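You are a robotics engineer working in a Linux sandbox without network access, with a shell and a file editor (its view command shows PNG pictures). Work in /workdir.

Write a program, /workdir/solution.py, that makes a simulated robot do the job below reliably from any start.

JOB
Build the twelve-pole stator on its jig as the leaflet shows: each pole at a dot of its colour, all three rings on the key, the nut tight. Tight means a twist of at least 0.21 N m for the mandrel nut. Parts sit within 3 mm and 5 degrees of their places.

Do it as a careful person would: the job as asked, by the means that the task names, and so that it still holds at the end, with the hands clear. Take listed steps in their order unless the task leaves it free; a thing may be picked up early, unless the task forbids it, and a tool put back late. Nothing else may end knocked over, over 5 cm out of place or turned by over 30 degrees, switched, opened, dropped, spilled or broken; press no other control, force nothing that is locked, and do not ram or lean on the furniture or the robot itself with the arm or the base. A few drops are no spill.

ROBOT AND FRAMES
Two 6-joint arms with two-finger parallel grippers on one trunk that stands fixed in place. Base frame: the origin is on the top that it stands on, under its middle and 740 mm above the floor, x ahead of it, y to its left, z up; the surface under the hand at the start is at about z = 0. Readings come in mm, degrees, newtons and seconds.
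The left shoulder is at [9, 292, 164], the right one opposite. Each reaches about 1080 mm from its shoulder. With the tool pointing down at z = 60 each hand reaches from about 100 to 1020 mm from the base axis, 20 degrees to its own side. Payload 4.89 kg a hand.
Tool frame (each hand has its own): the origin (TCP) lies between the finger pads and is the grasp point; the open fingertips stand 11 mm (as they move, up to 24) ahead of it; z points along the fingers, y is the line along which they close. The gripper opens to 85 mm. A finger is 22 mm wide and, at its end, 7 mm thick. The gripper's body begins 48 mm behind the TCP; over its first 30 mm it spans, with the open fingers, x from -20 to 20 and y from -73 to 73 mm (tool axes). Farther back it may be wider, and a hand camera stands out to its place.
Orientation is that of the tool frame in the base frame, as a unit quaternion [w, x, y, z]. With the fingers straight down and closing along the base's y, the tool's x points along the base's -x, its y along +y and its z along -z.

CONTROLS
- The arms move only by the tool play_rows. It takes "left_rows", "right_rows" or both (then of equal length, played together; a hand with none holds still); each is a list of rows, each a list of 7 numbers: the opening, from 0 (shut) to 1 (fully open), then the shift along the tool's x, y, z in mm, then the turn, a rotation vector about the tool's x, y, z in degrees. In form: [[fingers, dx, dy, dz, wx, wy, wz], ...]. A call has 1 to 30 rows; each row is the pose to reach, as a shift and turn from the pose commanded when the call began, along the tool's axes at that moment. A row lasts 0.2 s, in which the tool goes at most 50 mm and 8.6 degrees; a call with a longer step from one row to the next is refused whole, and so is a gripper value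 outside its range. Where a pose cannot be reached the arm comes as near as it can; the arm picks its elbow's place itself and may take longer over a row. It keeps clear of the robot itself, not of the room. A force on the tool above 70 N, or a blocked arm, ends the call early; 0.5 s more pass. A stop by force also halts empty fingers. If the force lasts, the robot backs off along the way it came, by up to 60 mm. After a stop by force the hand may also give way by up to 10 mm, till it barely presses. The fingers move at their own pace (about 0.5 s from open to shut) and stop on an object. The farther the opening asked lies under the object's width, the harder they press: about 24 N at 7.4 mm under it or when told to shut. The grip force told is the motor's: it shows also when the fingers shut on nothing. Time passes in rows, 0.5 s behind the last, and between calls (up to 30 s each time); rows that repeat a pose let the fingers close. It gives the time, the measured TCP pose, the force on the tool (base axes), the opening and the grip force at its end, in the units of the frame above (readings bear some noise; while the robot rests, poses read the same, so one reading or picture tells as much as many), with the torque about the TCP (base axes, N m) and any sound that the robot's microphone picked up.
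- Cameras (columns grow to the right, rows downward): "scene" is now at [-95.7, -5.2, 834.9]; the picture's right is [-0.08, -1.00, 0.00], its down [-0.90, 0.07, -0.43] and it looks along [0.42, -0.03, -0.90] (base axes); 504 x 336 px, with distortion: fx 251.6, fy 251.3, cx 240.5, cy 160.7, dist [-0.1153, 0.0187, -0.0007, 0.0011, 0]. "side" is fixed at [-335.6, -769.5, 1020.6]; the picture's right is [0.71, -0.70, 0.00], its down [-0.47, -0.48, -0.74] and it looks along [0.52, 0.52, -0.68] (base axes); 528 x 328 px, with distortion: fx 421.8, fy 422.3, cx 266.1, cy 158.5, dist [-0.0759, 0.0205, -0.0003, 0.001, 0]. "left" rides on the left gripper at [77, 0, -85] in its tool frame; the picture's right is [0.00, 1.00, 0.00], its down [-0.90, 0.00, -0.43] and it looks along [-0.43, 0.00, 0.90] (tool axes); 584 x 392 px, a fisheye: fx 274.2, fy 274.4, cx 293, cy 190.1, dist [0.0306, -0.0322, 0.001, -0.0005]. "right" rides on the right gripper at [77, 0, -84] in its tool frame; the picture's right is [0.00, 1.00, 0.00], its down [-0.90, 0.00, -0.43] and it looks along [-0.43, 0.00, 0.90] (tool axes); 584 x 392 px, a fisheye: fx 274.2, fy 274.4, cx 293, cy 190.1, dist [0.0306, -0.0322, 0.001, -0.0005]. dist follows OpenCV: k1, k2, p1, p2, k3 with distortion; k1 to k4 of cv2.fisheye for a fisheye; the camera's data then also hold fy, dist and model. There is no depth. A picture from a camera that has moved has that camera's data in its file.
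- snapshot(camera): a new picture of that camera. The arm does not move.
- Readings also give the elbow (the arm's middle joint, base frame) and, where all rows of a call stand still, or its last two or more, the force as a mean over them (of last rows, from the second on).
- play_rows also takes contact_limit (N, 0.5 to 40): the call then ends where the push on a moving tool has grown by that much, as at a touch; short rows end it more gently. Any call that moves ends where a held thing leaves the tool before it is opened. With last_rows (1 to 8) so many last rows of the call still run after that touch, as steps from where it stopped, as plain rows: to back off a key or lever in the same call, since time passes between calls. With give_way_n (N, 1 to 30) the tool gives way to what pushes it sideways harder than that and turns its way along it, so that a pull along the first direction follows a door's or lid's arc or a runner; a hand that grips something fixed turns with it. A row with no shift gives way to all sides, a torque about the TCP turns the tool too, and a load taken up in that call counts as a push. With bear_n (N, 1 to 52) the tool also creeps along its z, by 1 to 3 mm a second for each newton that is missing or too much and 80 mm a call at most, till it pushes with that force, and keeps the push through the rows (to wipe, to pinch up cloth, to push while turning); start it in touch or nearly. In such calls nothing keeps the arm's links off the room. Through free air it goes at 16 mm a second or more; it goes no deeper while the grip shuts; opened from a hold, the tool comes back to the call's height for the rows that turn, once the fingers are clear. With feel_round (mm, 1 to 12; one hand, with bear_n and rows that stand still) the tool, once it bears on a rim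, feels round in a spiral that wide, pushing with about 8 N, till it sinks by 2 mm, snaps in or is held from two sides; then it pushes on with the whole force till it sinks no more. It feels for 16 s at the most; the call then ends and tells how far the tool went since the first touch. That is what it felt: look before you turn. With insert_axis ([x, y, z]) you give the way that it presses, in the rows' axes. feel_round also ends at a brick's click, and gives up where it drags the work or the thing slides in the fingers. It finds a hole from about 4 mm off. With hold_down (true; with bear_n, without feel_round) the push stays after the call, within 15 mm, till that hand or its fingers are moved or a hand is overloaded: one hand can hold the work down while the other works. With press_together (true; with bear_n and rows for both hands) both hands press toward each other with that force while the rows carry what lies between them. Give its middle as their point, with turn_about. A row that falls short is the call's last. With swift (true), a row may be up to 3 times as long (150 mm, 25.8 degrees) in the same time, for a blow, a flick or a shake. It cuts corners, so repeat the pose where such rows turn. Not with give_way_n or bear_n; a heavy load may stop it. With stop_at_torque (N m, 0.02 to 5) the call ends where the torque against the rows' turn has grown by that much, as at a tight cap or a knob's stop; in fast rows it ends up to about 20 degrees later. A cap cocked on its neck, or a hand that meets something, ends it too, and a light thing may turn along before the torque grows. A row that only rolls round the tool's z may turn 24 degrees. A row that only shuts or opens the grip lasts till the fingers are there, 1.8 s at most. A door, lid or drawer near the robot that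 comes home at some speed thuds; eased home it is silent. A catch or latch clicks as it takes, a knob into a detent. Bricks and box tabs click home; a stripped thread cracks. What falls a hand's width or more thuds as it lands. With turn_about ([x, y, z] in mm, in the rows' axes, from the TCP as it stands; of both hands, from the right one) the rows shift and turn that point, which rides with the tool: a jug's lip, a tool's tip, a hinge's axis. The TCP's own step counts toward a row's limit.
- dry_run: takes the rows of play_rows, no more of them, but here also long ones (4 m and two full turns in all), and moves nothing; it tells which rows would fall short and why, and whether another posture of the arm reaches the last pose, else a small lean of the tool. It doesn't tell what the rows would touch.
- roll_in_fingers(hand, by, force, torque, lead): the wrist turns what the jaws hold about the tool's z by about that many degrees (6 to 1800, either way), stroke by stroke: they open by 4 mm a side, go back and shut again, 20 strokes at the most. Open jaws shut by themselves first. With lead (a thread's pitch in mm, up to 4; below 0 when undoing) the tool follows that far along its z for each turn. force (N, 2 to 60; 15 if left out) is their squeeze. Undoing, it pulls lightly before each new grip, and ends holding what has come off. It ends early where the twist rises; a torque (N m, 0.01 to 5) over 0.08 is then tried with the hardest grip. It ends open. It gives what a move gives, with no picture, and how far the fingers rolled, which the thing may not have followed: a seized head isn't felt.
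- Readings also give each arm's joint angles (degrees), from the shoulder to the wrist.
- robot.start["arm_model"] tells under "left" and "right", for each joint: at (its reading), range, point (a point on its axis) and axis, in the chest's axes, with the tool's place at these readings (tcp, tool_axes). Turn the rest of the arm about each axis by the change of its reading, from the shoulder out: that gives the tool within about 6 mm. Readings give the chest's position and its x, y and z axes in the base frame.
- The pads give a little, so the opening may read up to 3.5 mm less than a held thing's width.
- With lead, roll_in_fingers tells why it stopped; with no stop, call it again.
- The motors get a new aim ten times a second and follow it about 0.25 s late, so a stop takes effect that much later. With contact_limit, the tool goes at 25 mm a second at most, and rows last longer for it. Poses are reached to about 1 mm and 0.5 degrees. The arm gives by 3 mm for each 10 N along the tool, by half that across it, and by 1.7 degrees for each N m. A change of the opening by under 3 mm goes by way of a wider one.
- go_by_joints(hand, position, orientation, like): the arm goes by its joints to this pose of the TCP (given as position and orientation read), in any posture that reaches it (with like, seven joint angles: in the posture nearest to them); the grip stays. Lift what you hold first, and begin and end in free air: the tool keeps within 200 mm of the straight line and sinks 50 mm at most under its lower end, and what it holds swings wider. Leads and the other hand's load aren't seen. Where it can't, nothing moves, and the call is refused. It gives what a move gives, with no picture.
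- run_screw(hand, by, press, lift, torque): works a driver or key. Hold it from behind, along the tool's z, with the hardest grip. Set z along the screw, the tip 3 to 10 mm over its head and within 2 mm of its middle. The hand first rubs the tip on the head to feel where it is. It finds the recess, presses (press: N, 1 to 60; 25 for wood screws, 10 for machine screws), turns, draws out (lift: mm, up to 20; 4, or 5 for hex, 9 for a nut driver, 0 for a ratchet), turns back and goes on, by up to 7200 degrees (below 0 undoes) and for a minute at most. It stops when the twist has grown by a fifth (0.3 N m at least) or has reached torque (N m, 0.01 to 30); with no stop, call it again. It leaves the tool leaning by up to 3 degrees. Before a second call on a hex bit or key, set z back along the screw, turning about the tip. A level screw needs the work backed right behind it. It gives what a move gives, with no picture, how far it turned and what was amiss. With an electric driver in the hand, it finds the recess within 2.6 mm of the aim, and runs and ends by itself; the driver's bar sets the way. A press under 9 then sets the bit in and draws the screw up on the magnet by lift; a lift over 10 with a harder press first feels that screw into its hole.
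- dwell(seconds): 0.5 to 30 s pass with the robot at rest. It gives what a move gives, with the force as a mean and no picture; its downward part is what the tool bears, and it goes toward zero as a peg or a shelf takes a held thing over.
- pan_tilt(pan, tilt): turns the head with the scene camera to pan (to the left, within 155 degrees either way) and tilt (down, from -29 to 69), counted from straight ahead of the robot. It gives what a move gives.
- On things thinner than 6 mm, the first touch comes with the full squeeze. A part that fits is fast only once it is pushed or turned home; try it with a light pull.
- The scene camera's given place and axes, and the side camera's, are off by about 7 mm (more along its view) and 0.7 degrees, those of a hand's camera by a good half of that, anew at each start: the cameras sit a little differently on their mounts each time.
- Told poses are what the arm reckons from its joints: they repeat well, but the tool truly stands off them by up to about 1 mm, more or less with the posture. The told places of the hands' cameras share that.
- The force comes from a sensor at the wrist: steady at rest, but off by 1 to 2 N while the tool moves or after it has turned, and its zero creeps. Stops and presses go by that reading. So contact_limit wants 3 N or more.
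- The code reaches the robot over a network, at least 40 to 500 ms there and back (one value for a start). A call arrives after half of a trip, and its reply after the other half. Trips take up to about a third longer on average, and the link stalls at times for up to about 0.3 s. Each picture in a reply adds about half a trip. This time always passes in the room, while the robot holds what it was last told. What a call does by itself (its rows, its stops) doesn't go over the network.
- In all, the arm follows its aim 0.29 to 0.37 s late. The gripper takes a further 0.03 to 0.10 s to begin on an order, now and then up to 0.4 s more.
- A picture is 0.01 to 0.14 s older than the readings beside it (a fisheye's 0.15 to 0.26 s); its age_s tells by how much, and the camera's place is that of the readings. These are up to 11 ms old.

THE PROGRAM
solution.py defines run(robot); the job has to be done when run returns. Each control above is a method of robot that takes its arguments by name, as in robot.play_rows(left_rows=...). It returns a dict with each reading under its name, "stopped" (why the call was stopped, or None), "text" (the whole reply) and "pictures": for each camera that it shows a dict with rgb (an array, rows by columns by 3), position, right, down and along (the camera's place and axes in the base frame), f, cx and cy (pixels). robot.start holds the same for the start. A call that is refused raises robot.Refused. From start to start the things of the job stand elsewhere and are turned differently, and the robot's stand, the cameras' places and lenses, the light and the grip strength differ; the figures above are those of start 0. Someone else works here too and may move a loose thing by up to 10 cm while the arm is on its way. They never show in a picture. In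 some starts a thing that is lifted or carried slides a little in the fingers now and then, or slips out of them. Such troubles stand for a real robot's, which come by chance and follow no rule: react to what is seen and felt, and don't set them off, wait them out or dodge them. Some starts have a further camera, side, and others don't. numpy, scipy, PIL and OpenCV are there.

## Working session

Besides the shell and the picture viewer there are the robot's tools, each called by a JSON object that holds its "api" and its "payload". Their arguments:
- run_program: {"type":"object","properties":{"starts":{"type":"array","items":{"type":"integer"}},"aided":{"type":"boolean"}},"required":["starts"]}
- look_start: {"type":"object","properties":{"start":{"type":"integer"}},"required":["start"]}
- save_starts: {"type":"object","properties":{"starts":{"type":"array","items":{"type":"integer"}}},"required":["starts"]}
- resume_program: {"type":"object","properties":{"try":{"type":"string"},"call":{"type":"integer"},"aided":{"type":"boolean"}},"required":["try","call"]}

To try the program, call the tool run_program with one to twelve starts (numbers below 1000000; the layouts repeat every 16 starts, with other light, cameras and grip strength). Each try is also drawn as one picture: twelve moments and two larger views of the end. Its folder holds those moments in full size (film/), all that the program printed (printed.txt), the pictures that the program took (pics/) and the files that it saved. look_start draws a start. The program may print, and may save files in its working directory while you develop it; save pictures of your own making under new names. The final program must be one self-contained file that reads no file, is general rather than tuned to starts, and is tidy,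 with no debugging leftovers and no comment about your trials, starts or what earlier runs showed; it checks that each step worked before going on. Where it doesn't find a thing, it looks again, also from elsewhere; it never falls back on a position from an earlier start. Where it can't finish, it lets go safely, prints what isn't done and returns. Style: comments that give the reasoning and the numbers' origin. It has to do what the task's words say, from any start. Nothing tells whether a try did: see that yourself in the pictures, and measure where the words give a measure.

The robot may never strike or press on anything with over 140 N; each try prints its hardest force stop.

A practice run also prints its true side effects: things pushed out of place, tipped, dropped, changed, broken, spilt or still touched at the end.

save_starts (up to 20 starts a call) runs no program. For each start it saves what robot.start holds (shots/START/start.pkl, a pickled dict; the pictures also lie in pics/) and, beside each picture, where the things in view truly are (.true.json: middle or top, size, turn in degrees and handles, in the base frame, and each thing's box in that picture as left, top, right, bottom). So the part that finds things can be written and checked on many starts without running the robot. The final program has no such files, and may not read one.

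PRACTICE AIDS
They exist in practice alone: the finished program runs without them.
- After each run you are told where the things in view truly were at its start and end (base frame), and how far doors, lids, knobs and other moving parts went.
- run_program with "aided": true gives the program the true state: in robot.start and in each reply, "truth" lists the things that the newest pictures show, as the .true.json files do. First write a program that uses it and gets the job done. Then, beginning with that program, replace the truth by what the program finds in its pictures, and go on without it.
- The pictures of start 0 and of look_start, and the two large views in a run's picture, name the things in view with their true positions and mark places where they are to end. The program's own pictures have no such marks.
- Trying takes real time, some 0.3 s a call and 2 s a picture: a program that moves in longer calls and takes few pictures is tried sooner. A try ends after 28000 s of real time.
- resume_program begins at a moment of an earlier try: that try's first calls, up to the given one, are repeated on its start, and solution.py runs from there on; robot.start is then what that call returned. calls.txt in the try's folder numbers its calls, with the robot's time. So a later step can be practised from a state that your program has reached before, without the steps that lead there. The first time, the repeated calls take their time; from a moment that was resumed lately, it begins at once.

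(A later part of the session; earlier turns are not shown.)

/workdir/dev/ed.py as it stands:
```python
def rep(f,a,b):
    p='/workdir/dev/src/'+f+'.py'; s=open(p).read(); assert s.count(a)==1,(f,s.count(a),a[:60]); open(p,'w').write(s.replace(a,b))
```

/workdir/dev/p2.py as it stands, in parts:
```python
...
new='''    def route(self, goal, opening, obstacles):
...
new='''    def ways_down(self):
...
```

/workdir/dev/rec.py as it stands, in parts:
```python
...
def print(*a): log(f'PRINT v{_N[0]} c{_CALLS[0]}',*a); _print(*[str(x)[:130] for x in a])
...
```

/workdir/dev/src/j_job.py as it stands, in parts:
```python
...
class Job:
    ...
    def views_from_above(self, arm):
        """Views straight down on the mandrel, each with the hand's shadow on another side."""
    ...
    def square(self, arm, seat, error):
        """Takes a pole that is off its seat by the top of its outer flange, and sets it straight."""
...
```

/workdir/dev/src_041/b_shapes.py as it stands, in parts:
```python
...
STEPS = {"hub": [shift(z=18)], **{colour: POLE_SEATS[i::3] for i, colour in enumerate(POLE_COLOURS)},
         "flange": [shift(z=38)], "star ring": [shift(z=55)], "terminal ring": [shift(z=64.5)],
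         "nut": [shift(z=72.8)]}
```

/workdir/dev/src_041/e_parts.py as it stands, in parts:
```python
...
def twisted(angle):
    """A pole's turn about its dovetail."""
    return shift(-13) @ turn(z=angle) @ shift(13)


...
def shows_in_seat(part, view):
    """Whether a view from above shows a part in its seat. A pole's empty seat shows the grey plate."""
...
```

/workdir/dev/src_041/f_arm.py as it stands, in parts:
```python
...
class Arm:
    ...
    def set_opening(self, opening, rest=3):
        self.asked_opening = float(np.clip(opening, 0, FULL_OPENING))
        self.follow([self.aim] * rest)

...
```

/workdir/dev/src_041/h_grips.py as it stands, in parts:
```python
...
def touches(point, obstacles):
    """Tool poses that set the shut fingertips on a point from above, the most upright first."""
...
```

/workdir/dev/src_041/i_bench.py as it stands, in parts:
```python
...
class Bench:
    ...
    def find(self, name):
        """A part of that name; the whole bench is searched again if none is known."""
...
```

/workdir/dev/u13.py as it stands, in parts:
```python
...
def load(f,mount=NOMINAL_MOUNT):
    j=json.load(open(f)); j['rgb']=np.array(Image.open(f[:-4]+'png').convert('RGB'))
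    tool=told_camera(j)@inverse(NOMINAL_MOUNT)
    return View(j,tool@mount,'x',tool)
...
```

```bash
cd /workdir && cat > /tmp/seq.py <<'E'
import json,glob,sys
d=sys.argv[1]; lo,hi=int(sys.argv[2]),int(sys.argv[3])
calls=[l.split() for l in open(d+'/calls.txt')]
snaps=[c for c in calls if c[3]=='snapshot']
fs=sorted((f for f in glob.glob(d+'/pics/*.json') if '/000_' not in f),key=lambda f:int(f.split('/')[-1].split('_')[0]))
prev=0
for f,c in zip(fs,snaps):
    j=json.load(open(f)); n=int(c[0])
    seq=''.join(x[3][0] for x in calls[prev:n-1])
    if lo<n<hi: print(f.split('/')[-1][:-5],c[0],c[1],[round(x) for x in j['position']],seq)
    prev=n
E
python3 /tmp/seq.py runs/041_start154 900 1230; echo; python3 /tmp/seq.py runs/041_start155 900 1300
```

```text
967_left 905 1600.5 [275, 19, 216] ppppppdddpgppddp
971_left 909 1605.3 [275, 19, 217] ddp
977_left 915 1613.8 [275, 19, 217] ddpdp
985_right 923 1631.9 [451, -191, 154] ddpdpdp
991_right 929 1640.0 [403, -125, 153] ddpdp
999_right 937 1654.9 [486, -206, 150] dddpdpg
1012_right 950 1678.9 [296, 94, 204] pppppdddpdpg
1034_right 971 1719.9 [277, 20, 217] ppppppdddpdpdpgppddp
1038_right 975 1724.7 [277, 20, 217] ddp
1046_right 983 1739.6 [276, 20, 217] ddpdpdp
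1056_left 993 1757.5 [502, -199, 152] ddpdpdpdp
1062_left 999 1765.8 [566, -148, 152] ddpdp
1071_left 1007 1780.8 [591, -276, 148] dddpdpg
1086_left 1022 1807.5 [352, 19, 202] pppppdddpdpdpg
1103_left 1039 1837.4 [275, 20, 216] ppppppdddpgppddp
1107_left 1043 1842.2 [275, 20, 216] ddp
1113_left 1049 1850.6 [275, 19, 216] ddpdp
1128_left 1063 1872.8 [275, 19, 216] dddpgpppppddp
1134_left 1069 1881.2 [275, 19, 217] ddpdp
1146_left 1081 1898.5 [275, 19, 218] dddpgpppddp
1154_left 1089 1913.3 [275, 19, 218] ddpdpdp
1164_right 1099 1932.2 [472, -437, 158] ddpdpdpdp
1170_right 1105 1940.4 [466, -354, 158] ddpdp
1176_right 1111 1948.9 [433, -392, 163] dddpg
1190_right 1124 1970.4 [352, 19, 217] pppppdddpdpg
1209_right 1143 2009.2 [377, -198, 161] pppppddpgppppddpdp
1215_right 1149 2017.2 [323, -135, 160] ddpdp
1221_right 1155 2029.6 [304, -140, 163] dddpg
1234_right 1168 2051.1 [353, 20, 217] pppppdddpdpg
1254_right 1187 2089.2 [376, -198, 159] pppppddpgppppddpdp
1260_right 1193 2097.5 [322, -136, 160] ddpdp
1266_right 1199 2109.3 [304, -139, 164] dddpg
1279_right 1212 2130.7 [352, 20, 217] pppppdddpdpg

986_right 925 1560.4 [174, 51, 169] ppppppdddpdpdpgppppddpdp
992_right 931 1567.9 [93, 64, 170] ddpdp
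1000_right 939 1585.6 [216, 102, 183] dddpdpg
1012_right 950 1601.4 [359, -12, 208] pppppdddpg
1028_right 966 1628.6 [275, -31, 217] pppppdddpgppddp
1032_right 970 1632.6 [275, -31, 217] ddp
1040_right 978 1646.7 [274, -31, 217] ddpdpdp
1050_left 988 1665.4 [344, 83, 156] ddpdpdpdp
1056_left 994 1672.9 [402, 141, 156] ddpdp
1065_left 1002 1685.9 [480, 87, 159] dddpdpg
1076_left 1013 1700.9 [351, -30, 214] pppppdddpg
1093_left 1030 1731.7 [274, -30, 217] ppppppdddpgppddp
1097_left 1034 1735.9 [274, -30, 217] ddp
1103_left 1040 1743.7 [274, -30, 217] ddpdp
1109_left 1046 1754.9 [397, -67, 152] ddpdp
1115_left 1052 1762.3 [461, -15, 152] ddpdp
1124_left 1060 1777.0 [410, -136, 148] dddpdpg
1137_left 1073 1795.4 [208, 8, 203] pppppdddpdpg
1154_left 1090 1825.2 [274, -31, 217] ppppppdddpgppddp
1158_left 1094 1829.4 [274, -31, 216] ddp
1164_left 1100 1837.1 [274, -31, 216] ddpdp
1183_left 1118 1866.3 [274, -30, 216] dddpdpdpgpppppddp
1191_right 1126 1883.2 [423, -335, 151] ddpdpdp
1197_right 1132 1890.7 [395, -258, 152] ddpdp
1203_right 1138 1901.3 [444, -206, 149] dddpg
1218_right 1153 1925.5 [352, -31, 202] pppppdddpdpdpg
1235_right 1170 1953.6 [275, -31, 216] ppppppdddpgppddp
1239_right 1174 1957.7 [275, -31, 216] ddp
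1248_right 1182 1971.6 [274, -31, 216] ddpdpdp
1262_right 1196 1992.0 [274, -31, 217] dddpgpppppddp
1268_right 1202 2002.1 [341, -480, 160] ddpdp
1274_right 1208 2009.6 [348, -398, 161] ddpdp
1280_right 1214 2017.5 [308, -442, 162] dddpg
1293_right 1227 2037.5 [351, -31, 217] pppppdddpdpg
1315_left 1248 2200.9 [257, -19, 328] pprrrpdddpgppddpdpdp
1318_left 1251 2204.7 [277, -10, 328] dp
1322_left 1254 2209.4 [340, 2, 258] dp
1325_left 1257 2213.8 [244, 37, 257] dp
1328_left 1260 2218.2 [210, -60, 258] dp
1347_left 1279 2280.2 [257, -20, 328] ddpgprrpdddpgppddp
1350_left 1282 2284.0 [278, -10, 329] dp
1353_left 1285 2288.5 [339, 1, 258] dp
1356_left 1288 2292.8 [244, 35, 258] dp
1359_left 1291 2297.2 [209, -61, 258] dp
```

```bash
cd /workdir && cat dev/src/e_parts.py; grep -n -i "terminal" dev/src/b_shapes.py dev/src/h_grips.py
```

```text
# ---------------------------------------------------------------- finding the parts

PAINT = {"terminal ring": "green", **{colour: colour for colour in POLE_COLOURS}}


def edge_field(picture, faint):
    """Each pixel's edge direction as cosine and sine of twice its angle, so that it
    doesn't matter which side is darker. Faint edges and soft shadows count little."""
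    sharp = cv2.GaussianBlur(picture, (0, 0), 0.7) - 0.8 * cv2.GaussianBlur(picture, (0, 0), 2.5)
    dx, dy = (cv2.Sobel(sharp, cv2.CV_32F, *order, scale=1 / 8) for order in ((1, 0), (0, 1)))
    xx, yy, xy = (np.einsum("ijk,ijk->ij", *pair) for pair in ((dx, dx), (dy, dy), (dx, dy)))
    nearby = cv2.GaussianBlur(xx + yy, (0, 0), 2)
    return np.dstack([xx - yy, 2 * xy]) / (xx + yy + 0.5 * nearby + faint ** 2)[..., None]


class Traits:
    """What a view shows round a point, and what a model would show there: edges, paint and accents."""

    def __init__(self, view, point, span, pitch):
        self.pitch = max(pitch, length(point - view.camera[:3, 3]) / view.focal[0])
        size = int(span / self.pitch) * 2 + 3
        self.patch = Patch(view, point, 2 * size, self.pitch / 2)
        rgb = cv2.resize(self.patch.rgb, (size, size), interpolation=cv2.INTER_AREA)
        hidden = grow(~self.patch.inside | (self.patch.screen < self.patch.distance), 3)
        self.usable = (~hidden[::2, ::2]).astype(np.float32)
        self.colours = colour_maps(rgb)
        self.edges = edge_field(np.log(rgb.clip(0) + 15), 0.015)

    def spectrum(self, picture):
        return fft.rfft2(np.atleast_3d(picture).transpose(2, 0, 1), (fft.next_fast_len(len(self.usable), True),) * 2)

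    def seen(self, name):
        paint = self.colours[PAINT[name]] if name in PAINT else 0 * self.usable
        accent = sum(self.colours[colour] for colour in (POLE_COLOURS if name == "terminal ring" else ["copper"]))
        return np.dstack([self.edges, paint, accent]) * self.usable[..., None]

    def expected(self, name, attitude):
        """The model with its middle in the middle of the patch."""
        shape = SHAPES[name]
        size = int(shape.radius / self.pitch) * 2 + 3
        in_camera = inverse(self.patch.camera) @ attitude
        in_camera[:3, 3] = [0, 0, self.patch.distance] - in_camera[:3, :3] @ shape.middle
        cap, plastic = np.append(False, shape.is_cap), shape.material == PLASTIC
        # Any shades will do that differ between caps, walls, materials and background.
        shades = np.column_stack([cap * (1 + 0.4 * np.sin(2.4 * shape.tone)), 0.4 * (shape.tone > 0) + plastic,
                                  plastic * (name in PAINT), shape.material == ACCENT]).astype(np.float32)
        picture = cv2.resize(shades[shape.draw(in_camera, self.patch.focal, 2 * size)], (size, size),
                             interpolation=cv2.INTER_AREA)
        return np.dstack([edge_field(cv2.GaussianBlur(picture, (0, 0), 0.6), 0.03), picture[..., 2:]])

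    def offsets(self, points):
        """Of points from the patch's middle, in pixels."""
        local = carry(inverse(self.patch.camera), points)
        return (local[..., :2] / local[..., 2:] * self.patch.focal / 2).astype(np.float32)

    def match(self, spectrum, expected, offsets):
        """How much of the expected traits shows with the model's middle at each offset,
        and how much of them is in sight there. spectrum is that of the traits seen."""
        margin = len(expected) // 2
        in_sight = cv2.blur(self.usable, (margin, margin))[margin:-margin, margin:-margin] * (expected ** 2).sum()
        shown = fft.irfft2((spectrum * self.spectrum(expected).conj()).sum(0), (spectrum.shape[1],) * 2)
        return cv2.remap(np.dstack([shown[:len(in_sight), :len(in_sight)], in_sight]),
                         offsets + len(in_sight) // 2, None, cv2.INTER_LINEAR)


def best_views(views, point, count):
    """The views that see the surroundings of a point from nearest and most from above."""
    around = point + level_grid((-20, -20), (20, 20), 20, 0)

    def worth(view):
        sight = view.camera[:3, 3] - point
        return view.shows(around).mean() ** 2 * sight[2] / length(sight) ** 2

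    worths = np.array([worth(view) for view in views])
    return [views[i] for i in np.argsort(-worths)[:count] if worths[i] > 0.45 * worths.max()]


def resting_height(shape, attitude):
    """Of the part's middle over what it lies on."""
    return -((shape.corners - shape.middle) @ attitude[2, :3]).min()


def layers(centre, reach, pitch, heights):
    return np.vstack([level_grid(centre[:2] - reach, centre[:2] + reach, pitch, z) for z in heights])


def search(name, traits, middles, attitudes):
    """Tries the model in each attitude at each of the middles. Returns each attitude's best pose, best first."""
    prepared = [(trait, trait.spectrum(trait.seen(name)), trait.offsets(middles)) for trait in traits]
    found = []
    for attitude in attitudes:
        shown, in_sight = np.moveaxis(sum(trait.match(spectrum, trait.expected(name, attitude), offsets)
                                          for trait, spectrum, offsets in prepared), -1, 0)
        evidence = shown / np.sqrt(np.maximum(in_sight, 0.5 * in_sight.max() + 1))
        best = np.unravel_index(evidence.argmax(), evidence.shape)
        found.append((evidence[best], shift(*middles[best]) @ attitude @ shift(*-SHAPES[name].middle)))
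    return [pose for _, pose in sorted(found, key=lambda entry: -entry[0])]


def attitude_of(pose):
    return shift(*-pose[:3, 3]) @ pose


def standing(name):
    """The upright attitudes that look different, the keyway aside."""
    angles = {"hub": range(0, 30, 5), "star ring": range(0, 30, 5), "flange": [0], "nut": [0]}
    return [turn(z=angle) for angle in angles.get(name, range(0, 360, 10))]


def lying_anyhow(name):
    """Attitudes that leave no gap wider than 30 degrees for a pole, and 20 for a round part."""
    step = 30 if name in POLE_COLOURS else 20
    rolls = range(0, 360, 30) if name in POLE_COLOURS else range(0, 360, 60) if name == "terminal ring" else [0]
    return [turn(z=angle) @ turn(y=lean) @ turn(z=roll) for lean in range(0, 181, step) for roll in rolls
            for angle in np.arange(0, 360, 360 / max(1, round(360 / step * np.sin(np.radians(lean)))))]


def likeness(name, pose, views):
    """The shares of the model's edges and of its telling colour that the views show in their places."""
    shape, shown, in_sight = SHAPES[name], np.zeros(4), np.zeros(4)
    for view in views:
        traits = Traits(view, carry(pose, shape.middle), shape.radius, 0.7)
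        expected = traits.expected(name, pose)
        shown += (expected * traits.seen(name)).sum((0, 1))
        in_sight += (expected ** 2 * traits.usable[..., None]).sum((0, 1))
    # An accent that is out of sight counts as shown.
    edges, paint, accent = (np.add.reduceat(shown, [0, 2, 3]) + [0, 0, 5]) / (np.add.reduceat(in_sight, [0, 2, 3]) + 5)
    if name == "terminal ring" and tilt(pose) < 90:  # only its posts tell which side is up
        return edges, min(paint, 2 * accent)
    if shape is POLE and tilt(pose) > 45:  # on its side, it shows little but its coil
        return edges, max(paint, 0.33 * accent)
    return edges, paint if name in PAINT else accent if name == "star ring" else 1.0


class Part:
    """A part as fitted to some views, from a first guess at its pose."""

    def __init__(self, name, guess, views, leeway=(20, 20, 3, 5, 5, 20), **options):
        self.name, self.shape = name, SHAPES[name]
        if name in ("flange", "nut"):  # their outlines don't tell their turn
            leeway = (*leeway[:5], 0.01)
        if name == "hub" and tilt(guess) > 90:  # its two faces look alike
            guess = guess @ shift(z=self.shape.height) @ turn(x=180)
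        self.pose, self.score = fit(self.shape, guess, views, leeway, **options)
        self.edges, self.colour = likeness(name, self.pose, views)
        lies = tilt(self.pose) > 45
        self.washed_out = lies and self.shape is POLE and 0.2 < self.colour <= 0.35
        # True fits score above 0.9, and show half of their edges and of their colour.
        self.convincing = self.score > 0.6 and self.edges > 0.35 and (self.colour > 0.35 or self.washed_out)
        self.merit = self.score * self.edges * min(self.colour, 0.8)
        if lies:  # in doubt, it stands; but the nut's two ends differ little
            self.merit *= 0.94 if name == "nut" else 0.85
        self.certain = self.shape is POLE or self.merit > 0.6  # false fits of the round parts reach 0.5

    @property
    def middle(self):
        return carry(self.pose, self.shape.middle)

    def shows_in(self, view):
        """False if the view has the part's place in sight, but not the part."""
        if view.shows(carry(self.pose, self.shape.corners)[None]).mean() < 0.5:
            return True
        edges, colour = likeness(self.name, self.pose, [view])
        return edges > 0.45 or min(edges, colour) > 0.27

    def refitted(self, views):
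        """A closer fit. A part that is nearly upright stands flat."""
        if tilt(self.pose) > (7 if self.name == "nut" else 2.5):  # the small, round nut's tilt is hard to see
            return Part(self.name, self.pose, views, FREE, stages=(1.0,))
        flat = shift(*self.middle) @ turn(z=heading(self.pose)) @ shift(*-self.shape.middle)
        return Part(self.name, flat, views, (20, 20, 3, 0.05, 0.05, 20), stages=(1.0,))

    def blocks(self):
        """The part as obstacles."""
        if self.shape is POLE:
            return [block((-10.3, -11.3, 0), (10.3, 11.3, 41.4), self.pose),
                    block((-16, -12, 7), (14, 12, 28), self.pose)]
        height = 18 if self.name == "terminal ring" else self.shape.height  # with its posts
        return drum(self.shape.corners[:, 0].max(), 0, height, self.pose)


def fit_anyhow(name, middles, views, count=4):
    """The likeliest fits of a part in any attitude, with its middle near one of the given ones."""
    shape, centre = SHAPES[name], middles.mean((0, 1))
    span = np.linalg.norm(middles - centre, axis=-1).max() + shape.radius + 8
    traits = [Traits(view, centre, span, 1.3) for view in views]
    parts, guesses = [], search(name, traits, middles, lying_anyhow(name))[:count]
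    if shape is not POLE:  # most likely it lies flat, on one side or the other
        guesses += [search(name, traits, middles, [turn(x=angle) @ attitude for attitude in standing(name)])[0]
                    for angle in (0, 180)]
    for guess in guesses:
        middle = carry(guess, shape.middle)
        traits = [Traits(view, middle, shape.radius + 16, 1.0) for view in views]
        for step in (12, 5):
            nearby = [attitude_of(guess) @ turn(*angles) for angles in itertools.product((0, -step, step), repeat=3)]
            guess = search(name, traits, layers(middle, 6, 1.0, middle[2] + np.arange(-6, 7, 3)), nearby)[0]
        parts.append(Part(name, guess, views, FREE))
    if shape is POLE:  # it looks much the same end for end, about the middle of its steel or of its bobbin
        best = max(parts, key=lambda part: part.merit).pose
        parts += [Part(name, best @ shift(z=2 * z) @ turn(x=180), views, FREE) for z in (17.5, 20.7)]
    return parts


def locate(name, point, reach, views, may_have_fallen=False):
    """The best fit of a part within some reach of a point."""
    shape = SHAPES[name]
    traits = [Traits(view, np.append(point[:2], shape.height / 2), 1.3 * reach + shape.radius + 8, 1.0)
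              for view in views]
    heights = shape.height / 2 + np.array([0, 4])  # a tray is 4 mm thick
    guesses = search(name, traits, layers(point, reach, 1.0, heights), standing(name))
    others = [guess for guess in guesses if apart(guess, guesses[0])[1] > 40]
    parts = [Part(name, guess, views) for guess in guesses[:1] + others[:1]]
    if may_have_fallen:
        parts += fit_anyhow(name, layers(point, reach + 8, 1.5, max(point[2], 18) + np.arange(-12, 9, 4)), views)
    return max(parts, key=lambda part: part.merit)


def find_keyway(part, views):
    """Turns a ring's pose so that its x axis points to the keyway: the stretch just outside
    the bore that doesn't look like the face beside it. Returns whether that is beyond doubt."""
    width, signs = 23, np.zeros(360)  # in degrees
    rings = np.stack([at_height(circle(radius, 360), part.shape.height - 0.3) for radius in (11.2, 11.7, 13.8, 14.3)])
    for view in views:
        centred, _ = fit(part.shape, part.pose, [view], (2, 2, 0.01, 0.01, 0.01, 0.01), stages=(1.0,))
        points = carry(centred, rings)
        shade = ndimage.gaussian_filter1d(np.log(view.sample(points)[0].clip(0) + 15), 2, axis=1, mode="wrap")
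        odd = ndimage.uniform_filter1d(np.linalg.norm(shade[:2].mean(0) - shade[2:].mean(0), axis=1),
                                       width, mode="wrap")
        sides = np.array([np.roll(odd, width), np.roll(odd, -width)])
        clear = ndimage.minimum_filter1d(view.shows(points).all(0), 3 * width, mode="wrap")
        signs += clear * (odd - (sides.max(0) + sides.mean(0)) / 2)
    angle = int(signs.argmax())
    # Teeth, tabs and posts tell the turn more finely, if only up to their own spacing.
    spacing = {"flange": 1, "terminal ring": 360}.get(part.name, 30)
    part.pose = part.pose @ turn(z=spacing * round(angle / spacing))
    return part.name == "terminal ring" or signs[angle] > 2.2 * max(np.roll(signs, -angle)[25:-25].max(), 0.08)


def spot(views, low, high):
    """Points in a rectangle of the bench where a part may be: (paint or None, point), the likeliest first."""
    tile, pitch, spots = 96.0, 1.6, []
    disc = (np.hypot(*np.mgrid[-8:9, -8:9]) < 8).astype(np.float32)  # about a pole's width
    for centre in level_grid(np.add(low, tile / 2), high, tile, 15).reshape(-1, 3):
        traits = [Traits(view, centre, 118, pitch) for view in best_views(views, centre, 3)]
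        points = layers(centre, tile / 2 + 12, pitch, [2])
        # The flange's model answers to all three rings. The bars are half of what true parts reach.
        for name, bar in {"red": 0.12, "yellow": 0.12, "blue": 0.12, "flange": 0.3, "nut": 0.38, "hub": 0.17}.items():
            if name in POLE_COLOURS:
                templates = [[((trait.colours[name] + trait.colours["copper"] / 4) * trait.usable, disc)
                              for trait in traits]]
            else:
                templates = [[(trait.seen(name), trait.expected(name, attitude)) for trait in traits]
                             for attitude in standing(name)[::2]]
            share, middles = np.zeros(points.shape[:2]), points + SHAPES[name].middle
            for pairs in templates if traits else ():
                sums = sum(cv2.dilate(trait.match(trait.spectrum(seen), expected, trait.offsets(middles)), None)
                           for trait, (seen, expected) in zip(traits, pairs))
                share = np.maximum(share, sums[..., 0] / np.maximum(sums[..., 1], 0.4 * sums[..., 1].max() + 1))
            share = cv2.GaussianBlur(share, (0, 0), 0.8)
            peaks = ((share > bar) & (share == ndimage.maximum_filter(share, 25)))[1:-1, 1:-1]
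            spots += [(value / bar, PAINT.get(name), point)
                      for value, point in zip(share[1:-1, 1:-1][peaks], points[1:-1, 1:-1][peaks])]
    return [entry[1:] for entry in sorted(spots, key=lambda entry: -entry[0])]


def identify(paint, point, views):
    """The part at a spotted point, or None."""
    near = best_views(views, point, 5)
    for hand in dict.fromkeys(view.hand for view in near):  # one arm's views at a time: the two differ by up to 2 mm
        own = [view for view in near if view.hand == hand][:3]
        if paint:
            fits = [locate(paint, point, 14, own)]
            fits += [] if fits[0].convincing else [locate(paint, point, 14, own[:2], may_have_fallen=True)]
        else:
            fits = [locate(name, point, 10, own) for name in SHAPES if name not in POLE_COLOURS]
        fits = [part for part in fits if part.convincing]
        if fits:
            # The steel parts' models fit the coloured rings nearly as well as their own do.
            return max(fits, key=lambda part: ("ring" in part.name, part.merit))
    return None


def find_parts(views, low, high, is_free):
    """The parts that the views show in a rectangle of the bench, where is_free(point) allows one."""
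    parts, tried = [], []
    for paint, point in spot(views, low, high):
        known = [length((part.middle - point)[:2]) < part.shape.radius for part in parts]
        known += [other == paint and length(place - point) < 8 for other, place in tried]
        if is_free(point) and not any(known):
            tried.append((paint, point))
            part = identify(paint, point, views)
            if part and all(length(part.middle - other.middle) > 15 for other in parts):
                parts.append(part)
    return parts


# Weights of red, green and blue that answer to a paint, but neither to grey nor to copper.
TINTS = {"red": (1, -2, 1), "yellow": (-1, 2, -1), "blue": (-1, 0, 1)}


def twisted(angle):
    """A pole's turn about its dovetail."""
    return shift(-13) @ turn(z=angle) @ shift(13)


def twist_of(name, seat, views):
    """A seated pole's twist, from above: the angle at which the painted edges of its
    bridge and its outer flange run best along the rows and columns of a grid."""
    grid = level_grid((-7, -10), (13.5, 10), 0.4, 39.5)

    def sharpness(angle, view):
        rgb = view.sample(carry(seat @ twisted(angle), grid))[0]
        paint = ndimage.gaussian_filter((np.sqrt(rgb.clip(0)) @ TINTS[name]).clip(0), 0.8)
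        bridge, flange = paint[:34, 10:-10].mean(0), paint[32:].mean(1)
        return (np.diff(bridge) ** 2).sum() + (np.diff(flange) ** 2).sum()

    return float(max(np.arange(-10, 10.1, 0.5), key=lambda angle: sum(sharpness(angle, view) for view in views)))


def shows_in_seat(part, view):
    """Whether a view from above shows a part in its seat. A pole's empty seat shows the grey plate."""
    if part.shape is POLE:
        colours = colour_maps(view.sample(carry(part.pose, level_grid((-7, -6), (7, 6), 0.5, 36)))[0])
        log('  sight', (colours[part.name] + colours["copper"]).mean().round(2))
        return (colours[part.name] + colours["copper"]).mean() > 0.4
    found = Part(part.name, part.pose, [view], (3, 3, 0.3, 0.2, 0.2, 10))
    log('  sight', part.name[:4], difference(part.pose, found.pose)[[0,1,5]].round(1), np.array([found.score, found.edges, found.colour]))
    return found.convincing and all(np.less(apart(found.pose, part.pose), (3, 5)))


dev/src/b_shapes.py:5:PLASTIC, ACCENT, STEEL = 1, 2, 3  # an accent is copper or a coloured terminal post
dev/src/b_shapes.py:140:def terminal_ring_shape():
dev/src/b_shapes.py:158:          "terminal ring": terminal_ring_shape(), "nut": nut_shape(), **dict.fromkeys(POLE_COLOURS, POLE)}
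dev/src/b_shapes.py:167:         "flange": [shift(z=38)], "star ring": [shift(z=55)], "terminal ring": [shift(z=64.5)],
dev/src/h_grips.py:14:    "terminal ring": [(all_round(15), 57.0, 1.5, 8, 1)],
```

```bash
cd /workdir && python3 - <<'E'
from PIL import Image, ImageDraw
L=[('154',n) for n in ['1046_right','1103_left','1113_left','1128_left','1134_left','1146_left','1154_left','1190_right']]+[('155',n) for n in ['1183_left','1235_right','1248_right','1262_right']]
W=Image.new('RGB',(1600,1200))
for i,(s,n) in enumerate(L):
    m=Image.open(f'runs/041_start{s}/pics/{n}.png').convert('RGB').crop((183,30,403,250)).resize((400,400),Image.LANCZOS)
    ImageDraw.Draw(m).text((4,4),s+' '+n,fill=(255,255,0)); W.paste(m,(i%4*400,i//4*400))
W.save('/tmp/v.png')
E
sed -n 95,175p dev/src/b_shapes.py; grep -n "def gripper_boxes" -B12 -A16 solution.py
```

```text
    def coil(half):
        return mirrored([[half - 3.5, 0.2], [half - 1.1, 1.3], [half, 3.7],
                         [half, 31.2], [half - 1.1, 33.6], [half - 3.5, 34.7]])

    shape = Shape(0, 41.4)
    shape.slab(-16.2, -10.3, dovetail(3.65), STEEL, dovetail(2.0), shades=(0, 0, 1))
    shape.slab(-10.3, -8.45, oblong(6.9, 0, 41.4), PLASTIC, shades=(0, 1))
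    shape.slab(-8.45, 8.45, coil(6.85), ACCENT, coil(10.6))
    shape.slab(-8.45, 8.45, oblong(2.9, 34.7, 36.5), PLASTIC, shades=(0, 1))
    shape.slab(8.45, 10.3, oblong(11.3, 0, 41.4), PLASTIC, shades=(0, 1))
    shape.slab(10.3, 12.5, oblong(12.55, 7.5, 27.5), STEEL, shades=(0, 1))
    shape.slab(12.5, 13.85, oblong(12.55, 7.5, 27.5), STEEL, oblong(4.2, 7.5, 27.5), shades=(0, 1))
    return shape.finish()


def hub_shape():
    def slotted(mouth, floor):
        one = [polar(29.0, -15), [28.85, -mouth], [23.2, -floor], [23.2, floor], [28.85, mouth]]
        return np.vstack([turned(one, angle) for angle in SLOT_ANGLES])

    shape = Shape(2, 20.0)
    shape.slab(0, 18, slotted(2.3, 3.75), STEEL, hole=KEYED_BORE, shades=(0, 1, 2, 3, 0))
    shape.slab(18, 20, slotted(2.3, 3.75), STEEL, slotted(2.95, 4.7), hole=KEYED_BORE, shades=(0, 1, 2, 3, 0))
    return shape.finish()


def flange_shape():
    shape = Shape(2, 17.0)
    shape.slab(0, 3.5, circle(28.4), STEEL, hole=KEYED_BORE)
    shape.slab(3.5, 16.7, circle(16.9), STEEL, hole=KEYED_BORE)
    return shape.finish()


def star_ring_shape():
    shape = Shape(2, 9.0)
    for angle in SLOT_ANGLES:
        shape.slab(0, 0.5, turned(oblong(2.1, 24.4, 29.2), angle), ACCENT)
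        shape.tones = 1  # the tabs all look alike
    shape.tones = 3
    shape.slab(0.5, 8.4, circle(27.0), PLASTIC, hole=KEYED_BORE)
    shape.slab(8.4, 8.6, circle(24.05), ACCENT, hole=circle(21.05))
    return shape.finish()


def terminal_ring_shape():
    shape = Shape(2, 8.0)
    shape.slab(0, 8, circle(28.5), PLASTIC, hole=KEYED_BORE)
    for angle in (-34.3, 0, 34.3):
        shape.slab(8, 11.5, circle(4.3, 16) + polar(23.0, angle), ACCENT)
    return shape.finish()


def nut_shape():
    shape = Shape(2, 22.5)
    for start, end, radius in ((-0.1, 0, 4.3), (0, 2.2, 13.9), (2.2, 11.8, 8.0), (11.8, 22.5, 14.5), (22.5, 22.6, 4.3)):
        shape.slab(start, end, circle(radius, 32), STEEL)  # the bore shows as a dark disc at each end
    return shape.finish()


POLE_COLOURS = ("red", "yellow", "blue")
POLE = pole_shape()
SHAPES = {"hub": hub_shape(), "flange": flange_shape(), "star ring": star_ring_shape(),
          "terminal ring": terminal_ring_shape(), "nut": nut_shape(), **dict.fromkeys(POLE_COLOURS, POLE)}

# The jig's origin lies on the bench under the mandrel; its x axis points to the key.
PLATE_RADIUS, PLATE_TOP, POLES_TOP, KEY_TOP, STUD_TOP = 75.0, 10.0, 52.0, 71.0, 82.0
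DOTS = at_height(polar(64.0, SLOT_ANGLES), PLATE_TOP)
DOT_COLOURS = POLE_COLOURS * 4
POLE_SEATS = [turn(z=angle) @ shift(39.7, 0, 10.3) for angle in SLOT_ANGLES]
# The leaflet's steps: each part with its seats in the jig's frame. The parts stack up on the mandrel's collar.
STEPS = {"hub": [shift(z=18)], **{colour: POLE_SEATS[i::3] for i, colour in enumerate(POLE_COLOURS)},
         "flange": [shift(z=38)], "star ring": [shift(z=55)], "terminal ring": [shift(z=64.5)],
         "nut": [shift(z=72.8)]}


273-# ---------------------------------------------------------------- pictures
274-
275-# A hand camera's nominal place on the tool: it looks 25.5 degrees inward.
276-NOMINAL_MOUNT = shift(77.0, 0.0, -85.0) @ turn(y=-25.5) @ turn(z=90.0)
277-
278-
279-def fingertip(opening):
280-    """How far the fingertips stand ahead of the TCP. They swing on 57 mm links,
281-    from 11 mm when open to 24 mm when shut."""
282-    return 24.8 - 57.0 + np.sqrt(57.0 ** 2 - (opening / 2 - 5.0) ** 2)
283-
284-
285:def gripper_boxes(opening):
286-    """Boxes (low corner, high corner) in the tool frame that enclose the gripper:
287-    pad, bracket, knuckle and links of each finger, then the palm."""
288-    y, z = opening / 2, fingertip(opening)
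289-    finger = np.array([[[-11, y, z - 38], [11, y + 7, z]],
290-                       [[-8, y + 7, z - 38], [8, y + 13.5, z - 6]],
291-                       [[-14, y, z - 58], [14, y + 37, z - 38]],
292-                       [[-20, min(y, 20), -75], [20, max(y + 37, 64), z - 50]]], float)
293-    other = np.sort(finger * [1, -1, 1], axis=1)
294-    return np.concatenate([finger, other, [[[-38, -42, -140], [38, 42, -60]]]])
295-
296-
297-def balanced(rgb):
298-    """Takes out the colour cast: most of what is pale in a picture is the grey bench."""
299-    pixels = rgb[::4, ::4].reshape(-1, 3)
300-    pale = pixels[(pixels.min(1) > 0.7 * pixels.max(1)) & (pixels.min(1) > 60) & (pixels.max(1) < 240)]
301-    if len(pale) < 100:
```

View /tmp/v.png

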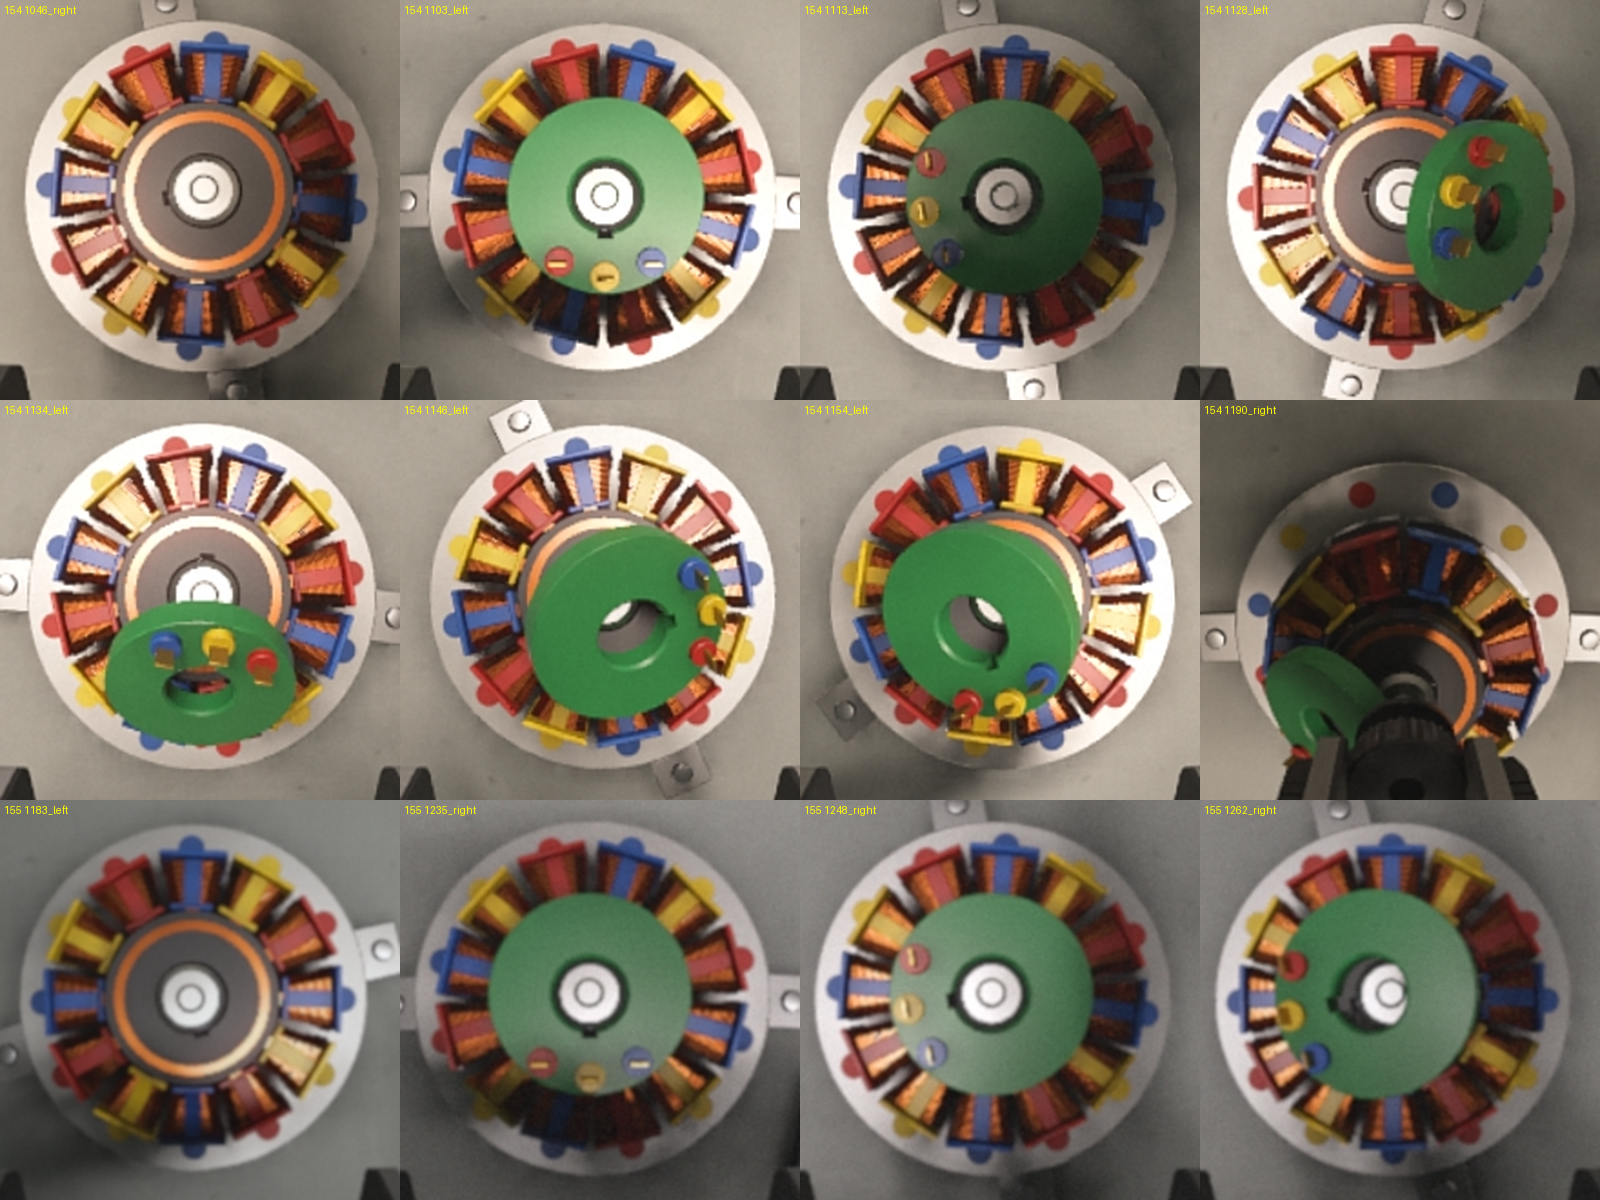

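```bash
cd /workdir/dev && python3 - <<'E'
from ed import rep
rep('j_job','''        for part in gone:
            print(f"{part.name}: it has left its seat")
            self.to_do[part.name].append(self.poles.pop(part))
            self.bench.built.remove(part)
            self.bench.lost_at = part.middle
''','''        for part in gone:
            self.put_back_on_list(part, self.poles.pop(part))

    def put_back_on_list(self, part, seat):
        print(f"{part.name}: it has left its seat")
        self.to_do[part.name].append(seat)
        self.bench.built.remove(part)
        self.bench.dropped.add(part.name)
        self.bench.lost_at = part.middle
''')
rep('j_job','''        """A mishap can push a pole out of its slot. Any that has gone is put back on the list."""''','''        """A mishap can push a pole out of its slot."""''')
rep('j_job','''            self.square(arm, arm.jig @ self.poles[worst], twisted(twists[worst]))
''','''            self.square(arm, arm.jig @ self.poles[worst], twisted(twists[worst]))
            top = self.bench.built[-1]
            if "ring" in top.name and not any(shows_in_seat(top, view) for view in self.views_from_above(arm)):
                self.put_back_on_list(top, STEPS[top.name][0])
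                return
''')
rep('j_job','''        arm.asked_opening = 12.0
        pinch =''','''        # A finger's back lifts a ring that it touches. Open by 7 mm, it clears their rims and tabs by 3 mm or more.
        arm.asked_opening = opening = 12.0 if self.to_do["star ring"] else 7.0
        pinch =''')
rep('j_job','''            arm.set_opening(12.0)
''','''            arm.set_opening(opening)
''')
E
cat rec.py; head -40 torture2.py; cat cal1.py | head -30; cd /workdir; python3 - <<'E'
import glob,re
for d in sorted(glob.glob('runs/03[1278]_*')+glob.glob('runs/041_*')):
    s=''.join(l.split()[3][0] for l in open(d+'/calls.txt'))
    s=s[:s.find('r')]
    k=[m.start() for m in re.finditer(r'gsp{6,}d+(pd)*pgpp',s)]
    sq=[m.start() for m in re.finditer(r'ps(d|p)*gppppp(d|p)*ps',s)]
    print(d[-3:],sum(k[-2]<x<k[-1] for x in sq),sum(x>k[-1] for x in sq),end=' | ')
E
```

```text
# ---- dev only
import pickle as _pk, time as _time
np.set_printoptions(precision=2,suppress=True,linewidth=170)
_T=[None]; _N=[0]; TAG=['']
def _save(v,robot_truth=None):
    d=dict(v.__dict__); d['rgb']=v.raw; del d['raw']; d['truth']=robot_truth
    _pk.dump(d,open(f'v{_N[0]:03d}_{TAG[0]}.pkl','wb')); _N[0]+=1
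_vi=View.__init__
def _vi2(self,picture,*a,**k): _vi(self,picture,*a,**k); self.raw=np.asarray(picture['rgb'],np.uint8)
View.__init__=_vi2
_look=Arm.look
def _look2(self,*a):
    v=_look(self,*a); v.hand=self.hand; v.n=_N[0]; _save(v,_T[0]); return v
Arm.look=_look2
_LOG=open('log.txt','w')
def log(*a): print(*a,file=_LOG,flush=True)

def _wrap(cls,name,after=None):
    f=getattr(cls,name)
    def g(self,*a,**k):
        old=TAG[0]; TAG[0]={'calibrate':'cal'}.get(name,name)
        try: r=f(self,*a,**k)
        finally: TAG[0]=old
        if after: after(self,r,*a)
        return r
    setattr(cls,name,g)
_CALLS=[0]
def _truth(arm,p):
    T=_T[0]
    if not T: return ''
    t=min(T,key=lambda t:length(t['centre']-p.middle)); return f"true {t['name']} {t['centre']} y{t['yaw']} t{t['tilt']}"
_wrap(Cell,'calibrate',lambda s,r,arm:(_pk.dump((arm.mount,arm.jig),open(f'mount_{arm.hand}.pkl','wb')),log(arm.hand,difference(NOMINAL_MOUNT,arm.mount),arm.jig[:3,3],round(heading(arm.jig),2))))
_wrap(Bench,'survey'); _wrap(Bench,'search_round'); _wrap(Job,'bring_over')
_wrap(Job,'check_by_sight'); _wrap(Job,'true_up')
_wrap(Bench,'take_stock',lambda s,r,*a:log('stock',len(s.parts),'; '.join(f'{p.name[:4]} {p.middle[0]:.0f},{p.middle[1]:.0f} t{tilt(p.pose):.0f} m{p.merit:.1f}' for p in s.parts)))
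_wrap(Bench,'inspect',lambda s,r,arm,p:log(f'INSPECT v{_N[0]} c{_CALLS[0]} cpu{_time.process_time():.0f}',arm.hand,p.name,p.middle,round(heading(p.pose)),round(tilt(p.pose)),_truth(arm,p)))
_wrap(Bench,'grasp',lambda s,r,arm,p,g,v:log(f'  grasp c{_CALLS[0]}',g.pose[:3,3],'slant',round(slant(g.pose)),round(slant(arm.pose)),g.width,g.opening,g.fit_to_build))
_wrap(Bench,'set_down',lambda s,r:log(f'  set down c{_CALLS[0]}',s.parts[0].middle))
_print=print
def log(*a): _print(*a,file=_LOG,flush=True)
def print(*a): log(f'PRINT v{_N[0]} c{_CALLS[0]}',*a); _print(*[str(x)[:130] for x in a])
class _Count:
    def __init__(s,r): s._r=r
    def __getattr__(s,n):
        f=getattr(s._r,n)
        if n in('start','Refused'): return f
        def g(*a,**k):
            _CALLS[0]+=1; r=f(*a,**k); t=r.get('text',''); _T[0]=r.get('truth') or _T[0]
            if 'heard' in t: log('   HEARD',_CALLS[0],t[t.index('heard'):][:60].split(chr(10))[0])
            return r
        return g
_run=run
def run(robot): _run(_Count(robot)); log('END cpu',round(_time.process_time()))

def trh(s,view):
    if not _T[0] or not s.held: return f'v{view.n}'
    arm,p,g=s.held; e=view.tool@inverse(g.pose); h={'terminal ring':18,'star ring':10,'flange':18}.get(p.name,p.shape.height)
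    m=carry(e,[-1.18*(p.shape is POLE),0,h/2]); t=min(_T[0],key=lambda t:length(t['centre']-m))
    return f"TRUE v{view.n} {(view.tool[:3,:3].T@(t['centre']-m)).round(1)} yaw {round(wrap(t['yaw']+90*(p.shape is not POLE)-heading(e)))} t{t['tilt']}"

def tr(seat):
    if not _T[0]: return ''
    m=carry(seat,[-1.18,0,20.7]); t=min(_T[0],key=lambda t:length(t['centre']-m))
    return f"T {(seat[:3,:3].T@(t['centre']-m)).round(1)} yaw {round(wrap(t['yaw']-heading(seat)))} t{t['tilt']}"
_wrap(Bench,'note_best',lambda s,r,*a:log(f'comb v{_N[0]}',[(p.name,p.middle.round(),round(tilt(p.pose)),round(float(p.merit),2),_truth(0,p)) for p in s.parts[:1]]))

# ---- dev only: drops near the feet and the mast
for _n in list(STEPS):
    if _n not in('hub','red'): STEPS[_n]=[]
_ms=Bench.missing
Bench.missing=lambda s,n:_ms(s,n)+(4 if n in POLE_COLOURS else 1)-len(STEPS[n])
_DONE=set(); _pi=Job.put_in
def _pi2(self,seats):
    arm,p,g=self.bench.held
    if p.name=='red' and len(seats) not in _DONE and len(seats)>1:
        _DONE.add(len(seats)); rng=np.random.default_rng(int(abs(sum(self.robot.start['left_position']))*10)+len(seats)+SEED)
        other=self.cell.other(arm); side=np.sign(other.base[1])
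        for _ in range(200):
            xy=polar(rng.uniform(70,110),rng.uniform(-110,110)) if len(seats)==3 else other.base[:2]+polar(rng.uniform(115,150),-side*rng.uniform(0,120))
            try: self.cell.go(arm,shift(*xy,rng.uniform(50,110))@turn(z=rng.uniform(0,360))@DOWN@turn(x=rng.uniform(-30,30),y=rng.uniform(-30,30))@shift(z=-37)); break
            except Unreachable: pass
        arm.set_opening(35); arm.set_opening(0); self.bench.parts=[q for q in self.bench.parts if q.name!='red']; _AT[0]=xy; raise Setback(f'DROPPED {xy.round()}')
    return _pi(self,seats)
Job.put_in=_pi2
_AT=[None]; _fi=Bench.find
def _fi2(self,name):
    p=_fi(self,name)
    if _AT[0] is not None:
        q=min((q for q in self.parts if q.name==name),key=lambda q:length(q.middle[:2]-_AT[0])-200*(tilt(q.pose)>40))
        if self.doubts(q)<4: return q
    return p
Bench.find=_fi2
from cal0 import *
for run in ('003_start0','003_start5'):
  st=pickle.load(open(f'../shots/{run[9:]}/start.pkl','rb'))
  for h in ('left','right'):
    x,V=pickle.load(open(f'cal_{run}_{h}.pkl','rb'))
    M=st['arm_model'][h]
    def fk(q):
        R=np.eye(3); t=np.zeros(3)
        for a,p,d in zip(M['axis'],M['point'],np.array(q)-M['at']):
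            Ri=Rot.from_rotvec(np.array(a)*d,degrees=True).as_matrix(); t=t+R@(p-Ri@p); R=R@Ri
        return R@M['tcp']+t+st['chest position'],R@np.array(M['tool_axes']).T
    for p,i,uv,rd in V:
        Rt=np.array([p['right'],p['down'],p['along']]).T@RC.T; pt=np.array(rd[h+'_position'])
        if run.endswith('0') and h=='left': print(pt,np.array(rd[h+'_joint angles'])[[0,6]],p['position']-pt-Rt@[77,0,-85],fk(rd[h+'_joint angles'])[0]-pt)
    def res(x): 
        D=dots3(x[:4],x[4]); return np.concatenate([(project(cam(p,np.array([p['right'],p['down'],p['along']]).T@RC.T,np.array(rd[h+'_position']),x[5:11]),D[i])-uv).ravel() for p,i,uv,rd in V])
    s=least_squares(res,x,loss='soft_l1',f_scale=.5); print(run,h,s.x,s.fun.std())
112 0 0 | 113 0 0 | 114 0 0 | 115 0 0 | 116 0 0 | 117 0 0 | 118 0 0 | 119 0 0 | 120 0 0 | 121 0 0 | 122 0 0 | 123 0 0 | 124 0 0 | 125 0 0 | 126 0 0 | 127 0 0 | 128 0 0 | 129 0 0 | 130 2 0 | 131 0 0 | 132 0 0 | 133 0 0 | 134 0 0 | 135 0 0 | 136 0 0 | 137 0 0 | 138 0 0 | 139 0 0 | 140 0 0 | 141 0 0 | 142 0 0 | 143 0 0 | 144 0 0 | 145 0 0 | 146 0 0 | 147 0 0 | 137 0 0 | 148 2 0 | 149 0 0 | 150 0 0 | 151 0 0 | 152 0 0 | 153 0 0 | 154 0 1 | 155 1 1 | 156 0 0 | 157 0 0 | 158 0 0 | 159 0 0 | 
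```

{"api": "save_starts", "payload": {"starts": [155]}}

```text
shots/155: start.pkl, pics/000_scene.true.json, pics/000_right.true.json, pics/000_left.true.json, pics/000_side.true.json
```

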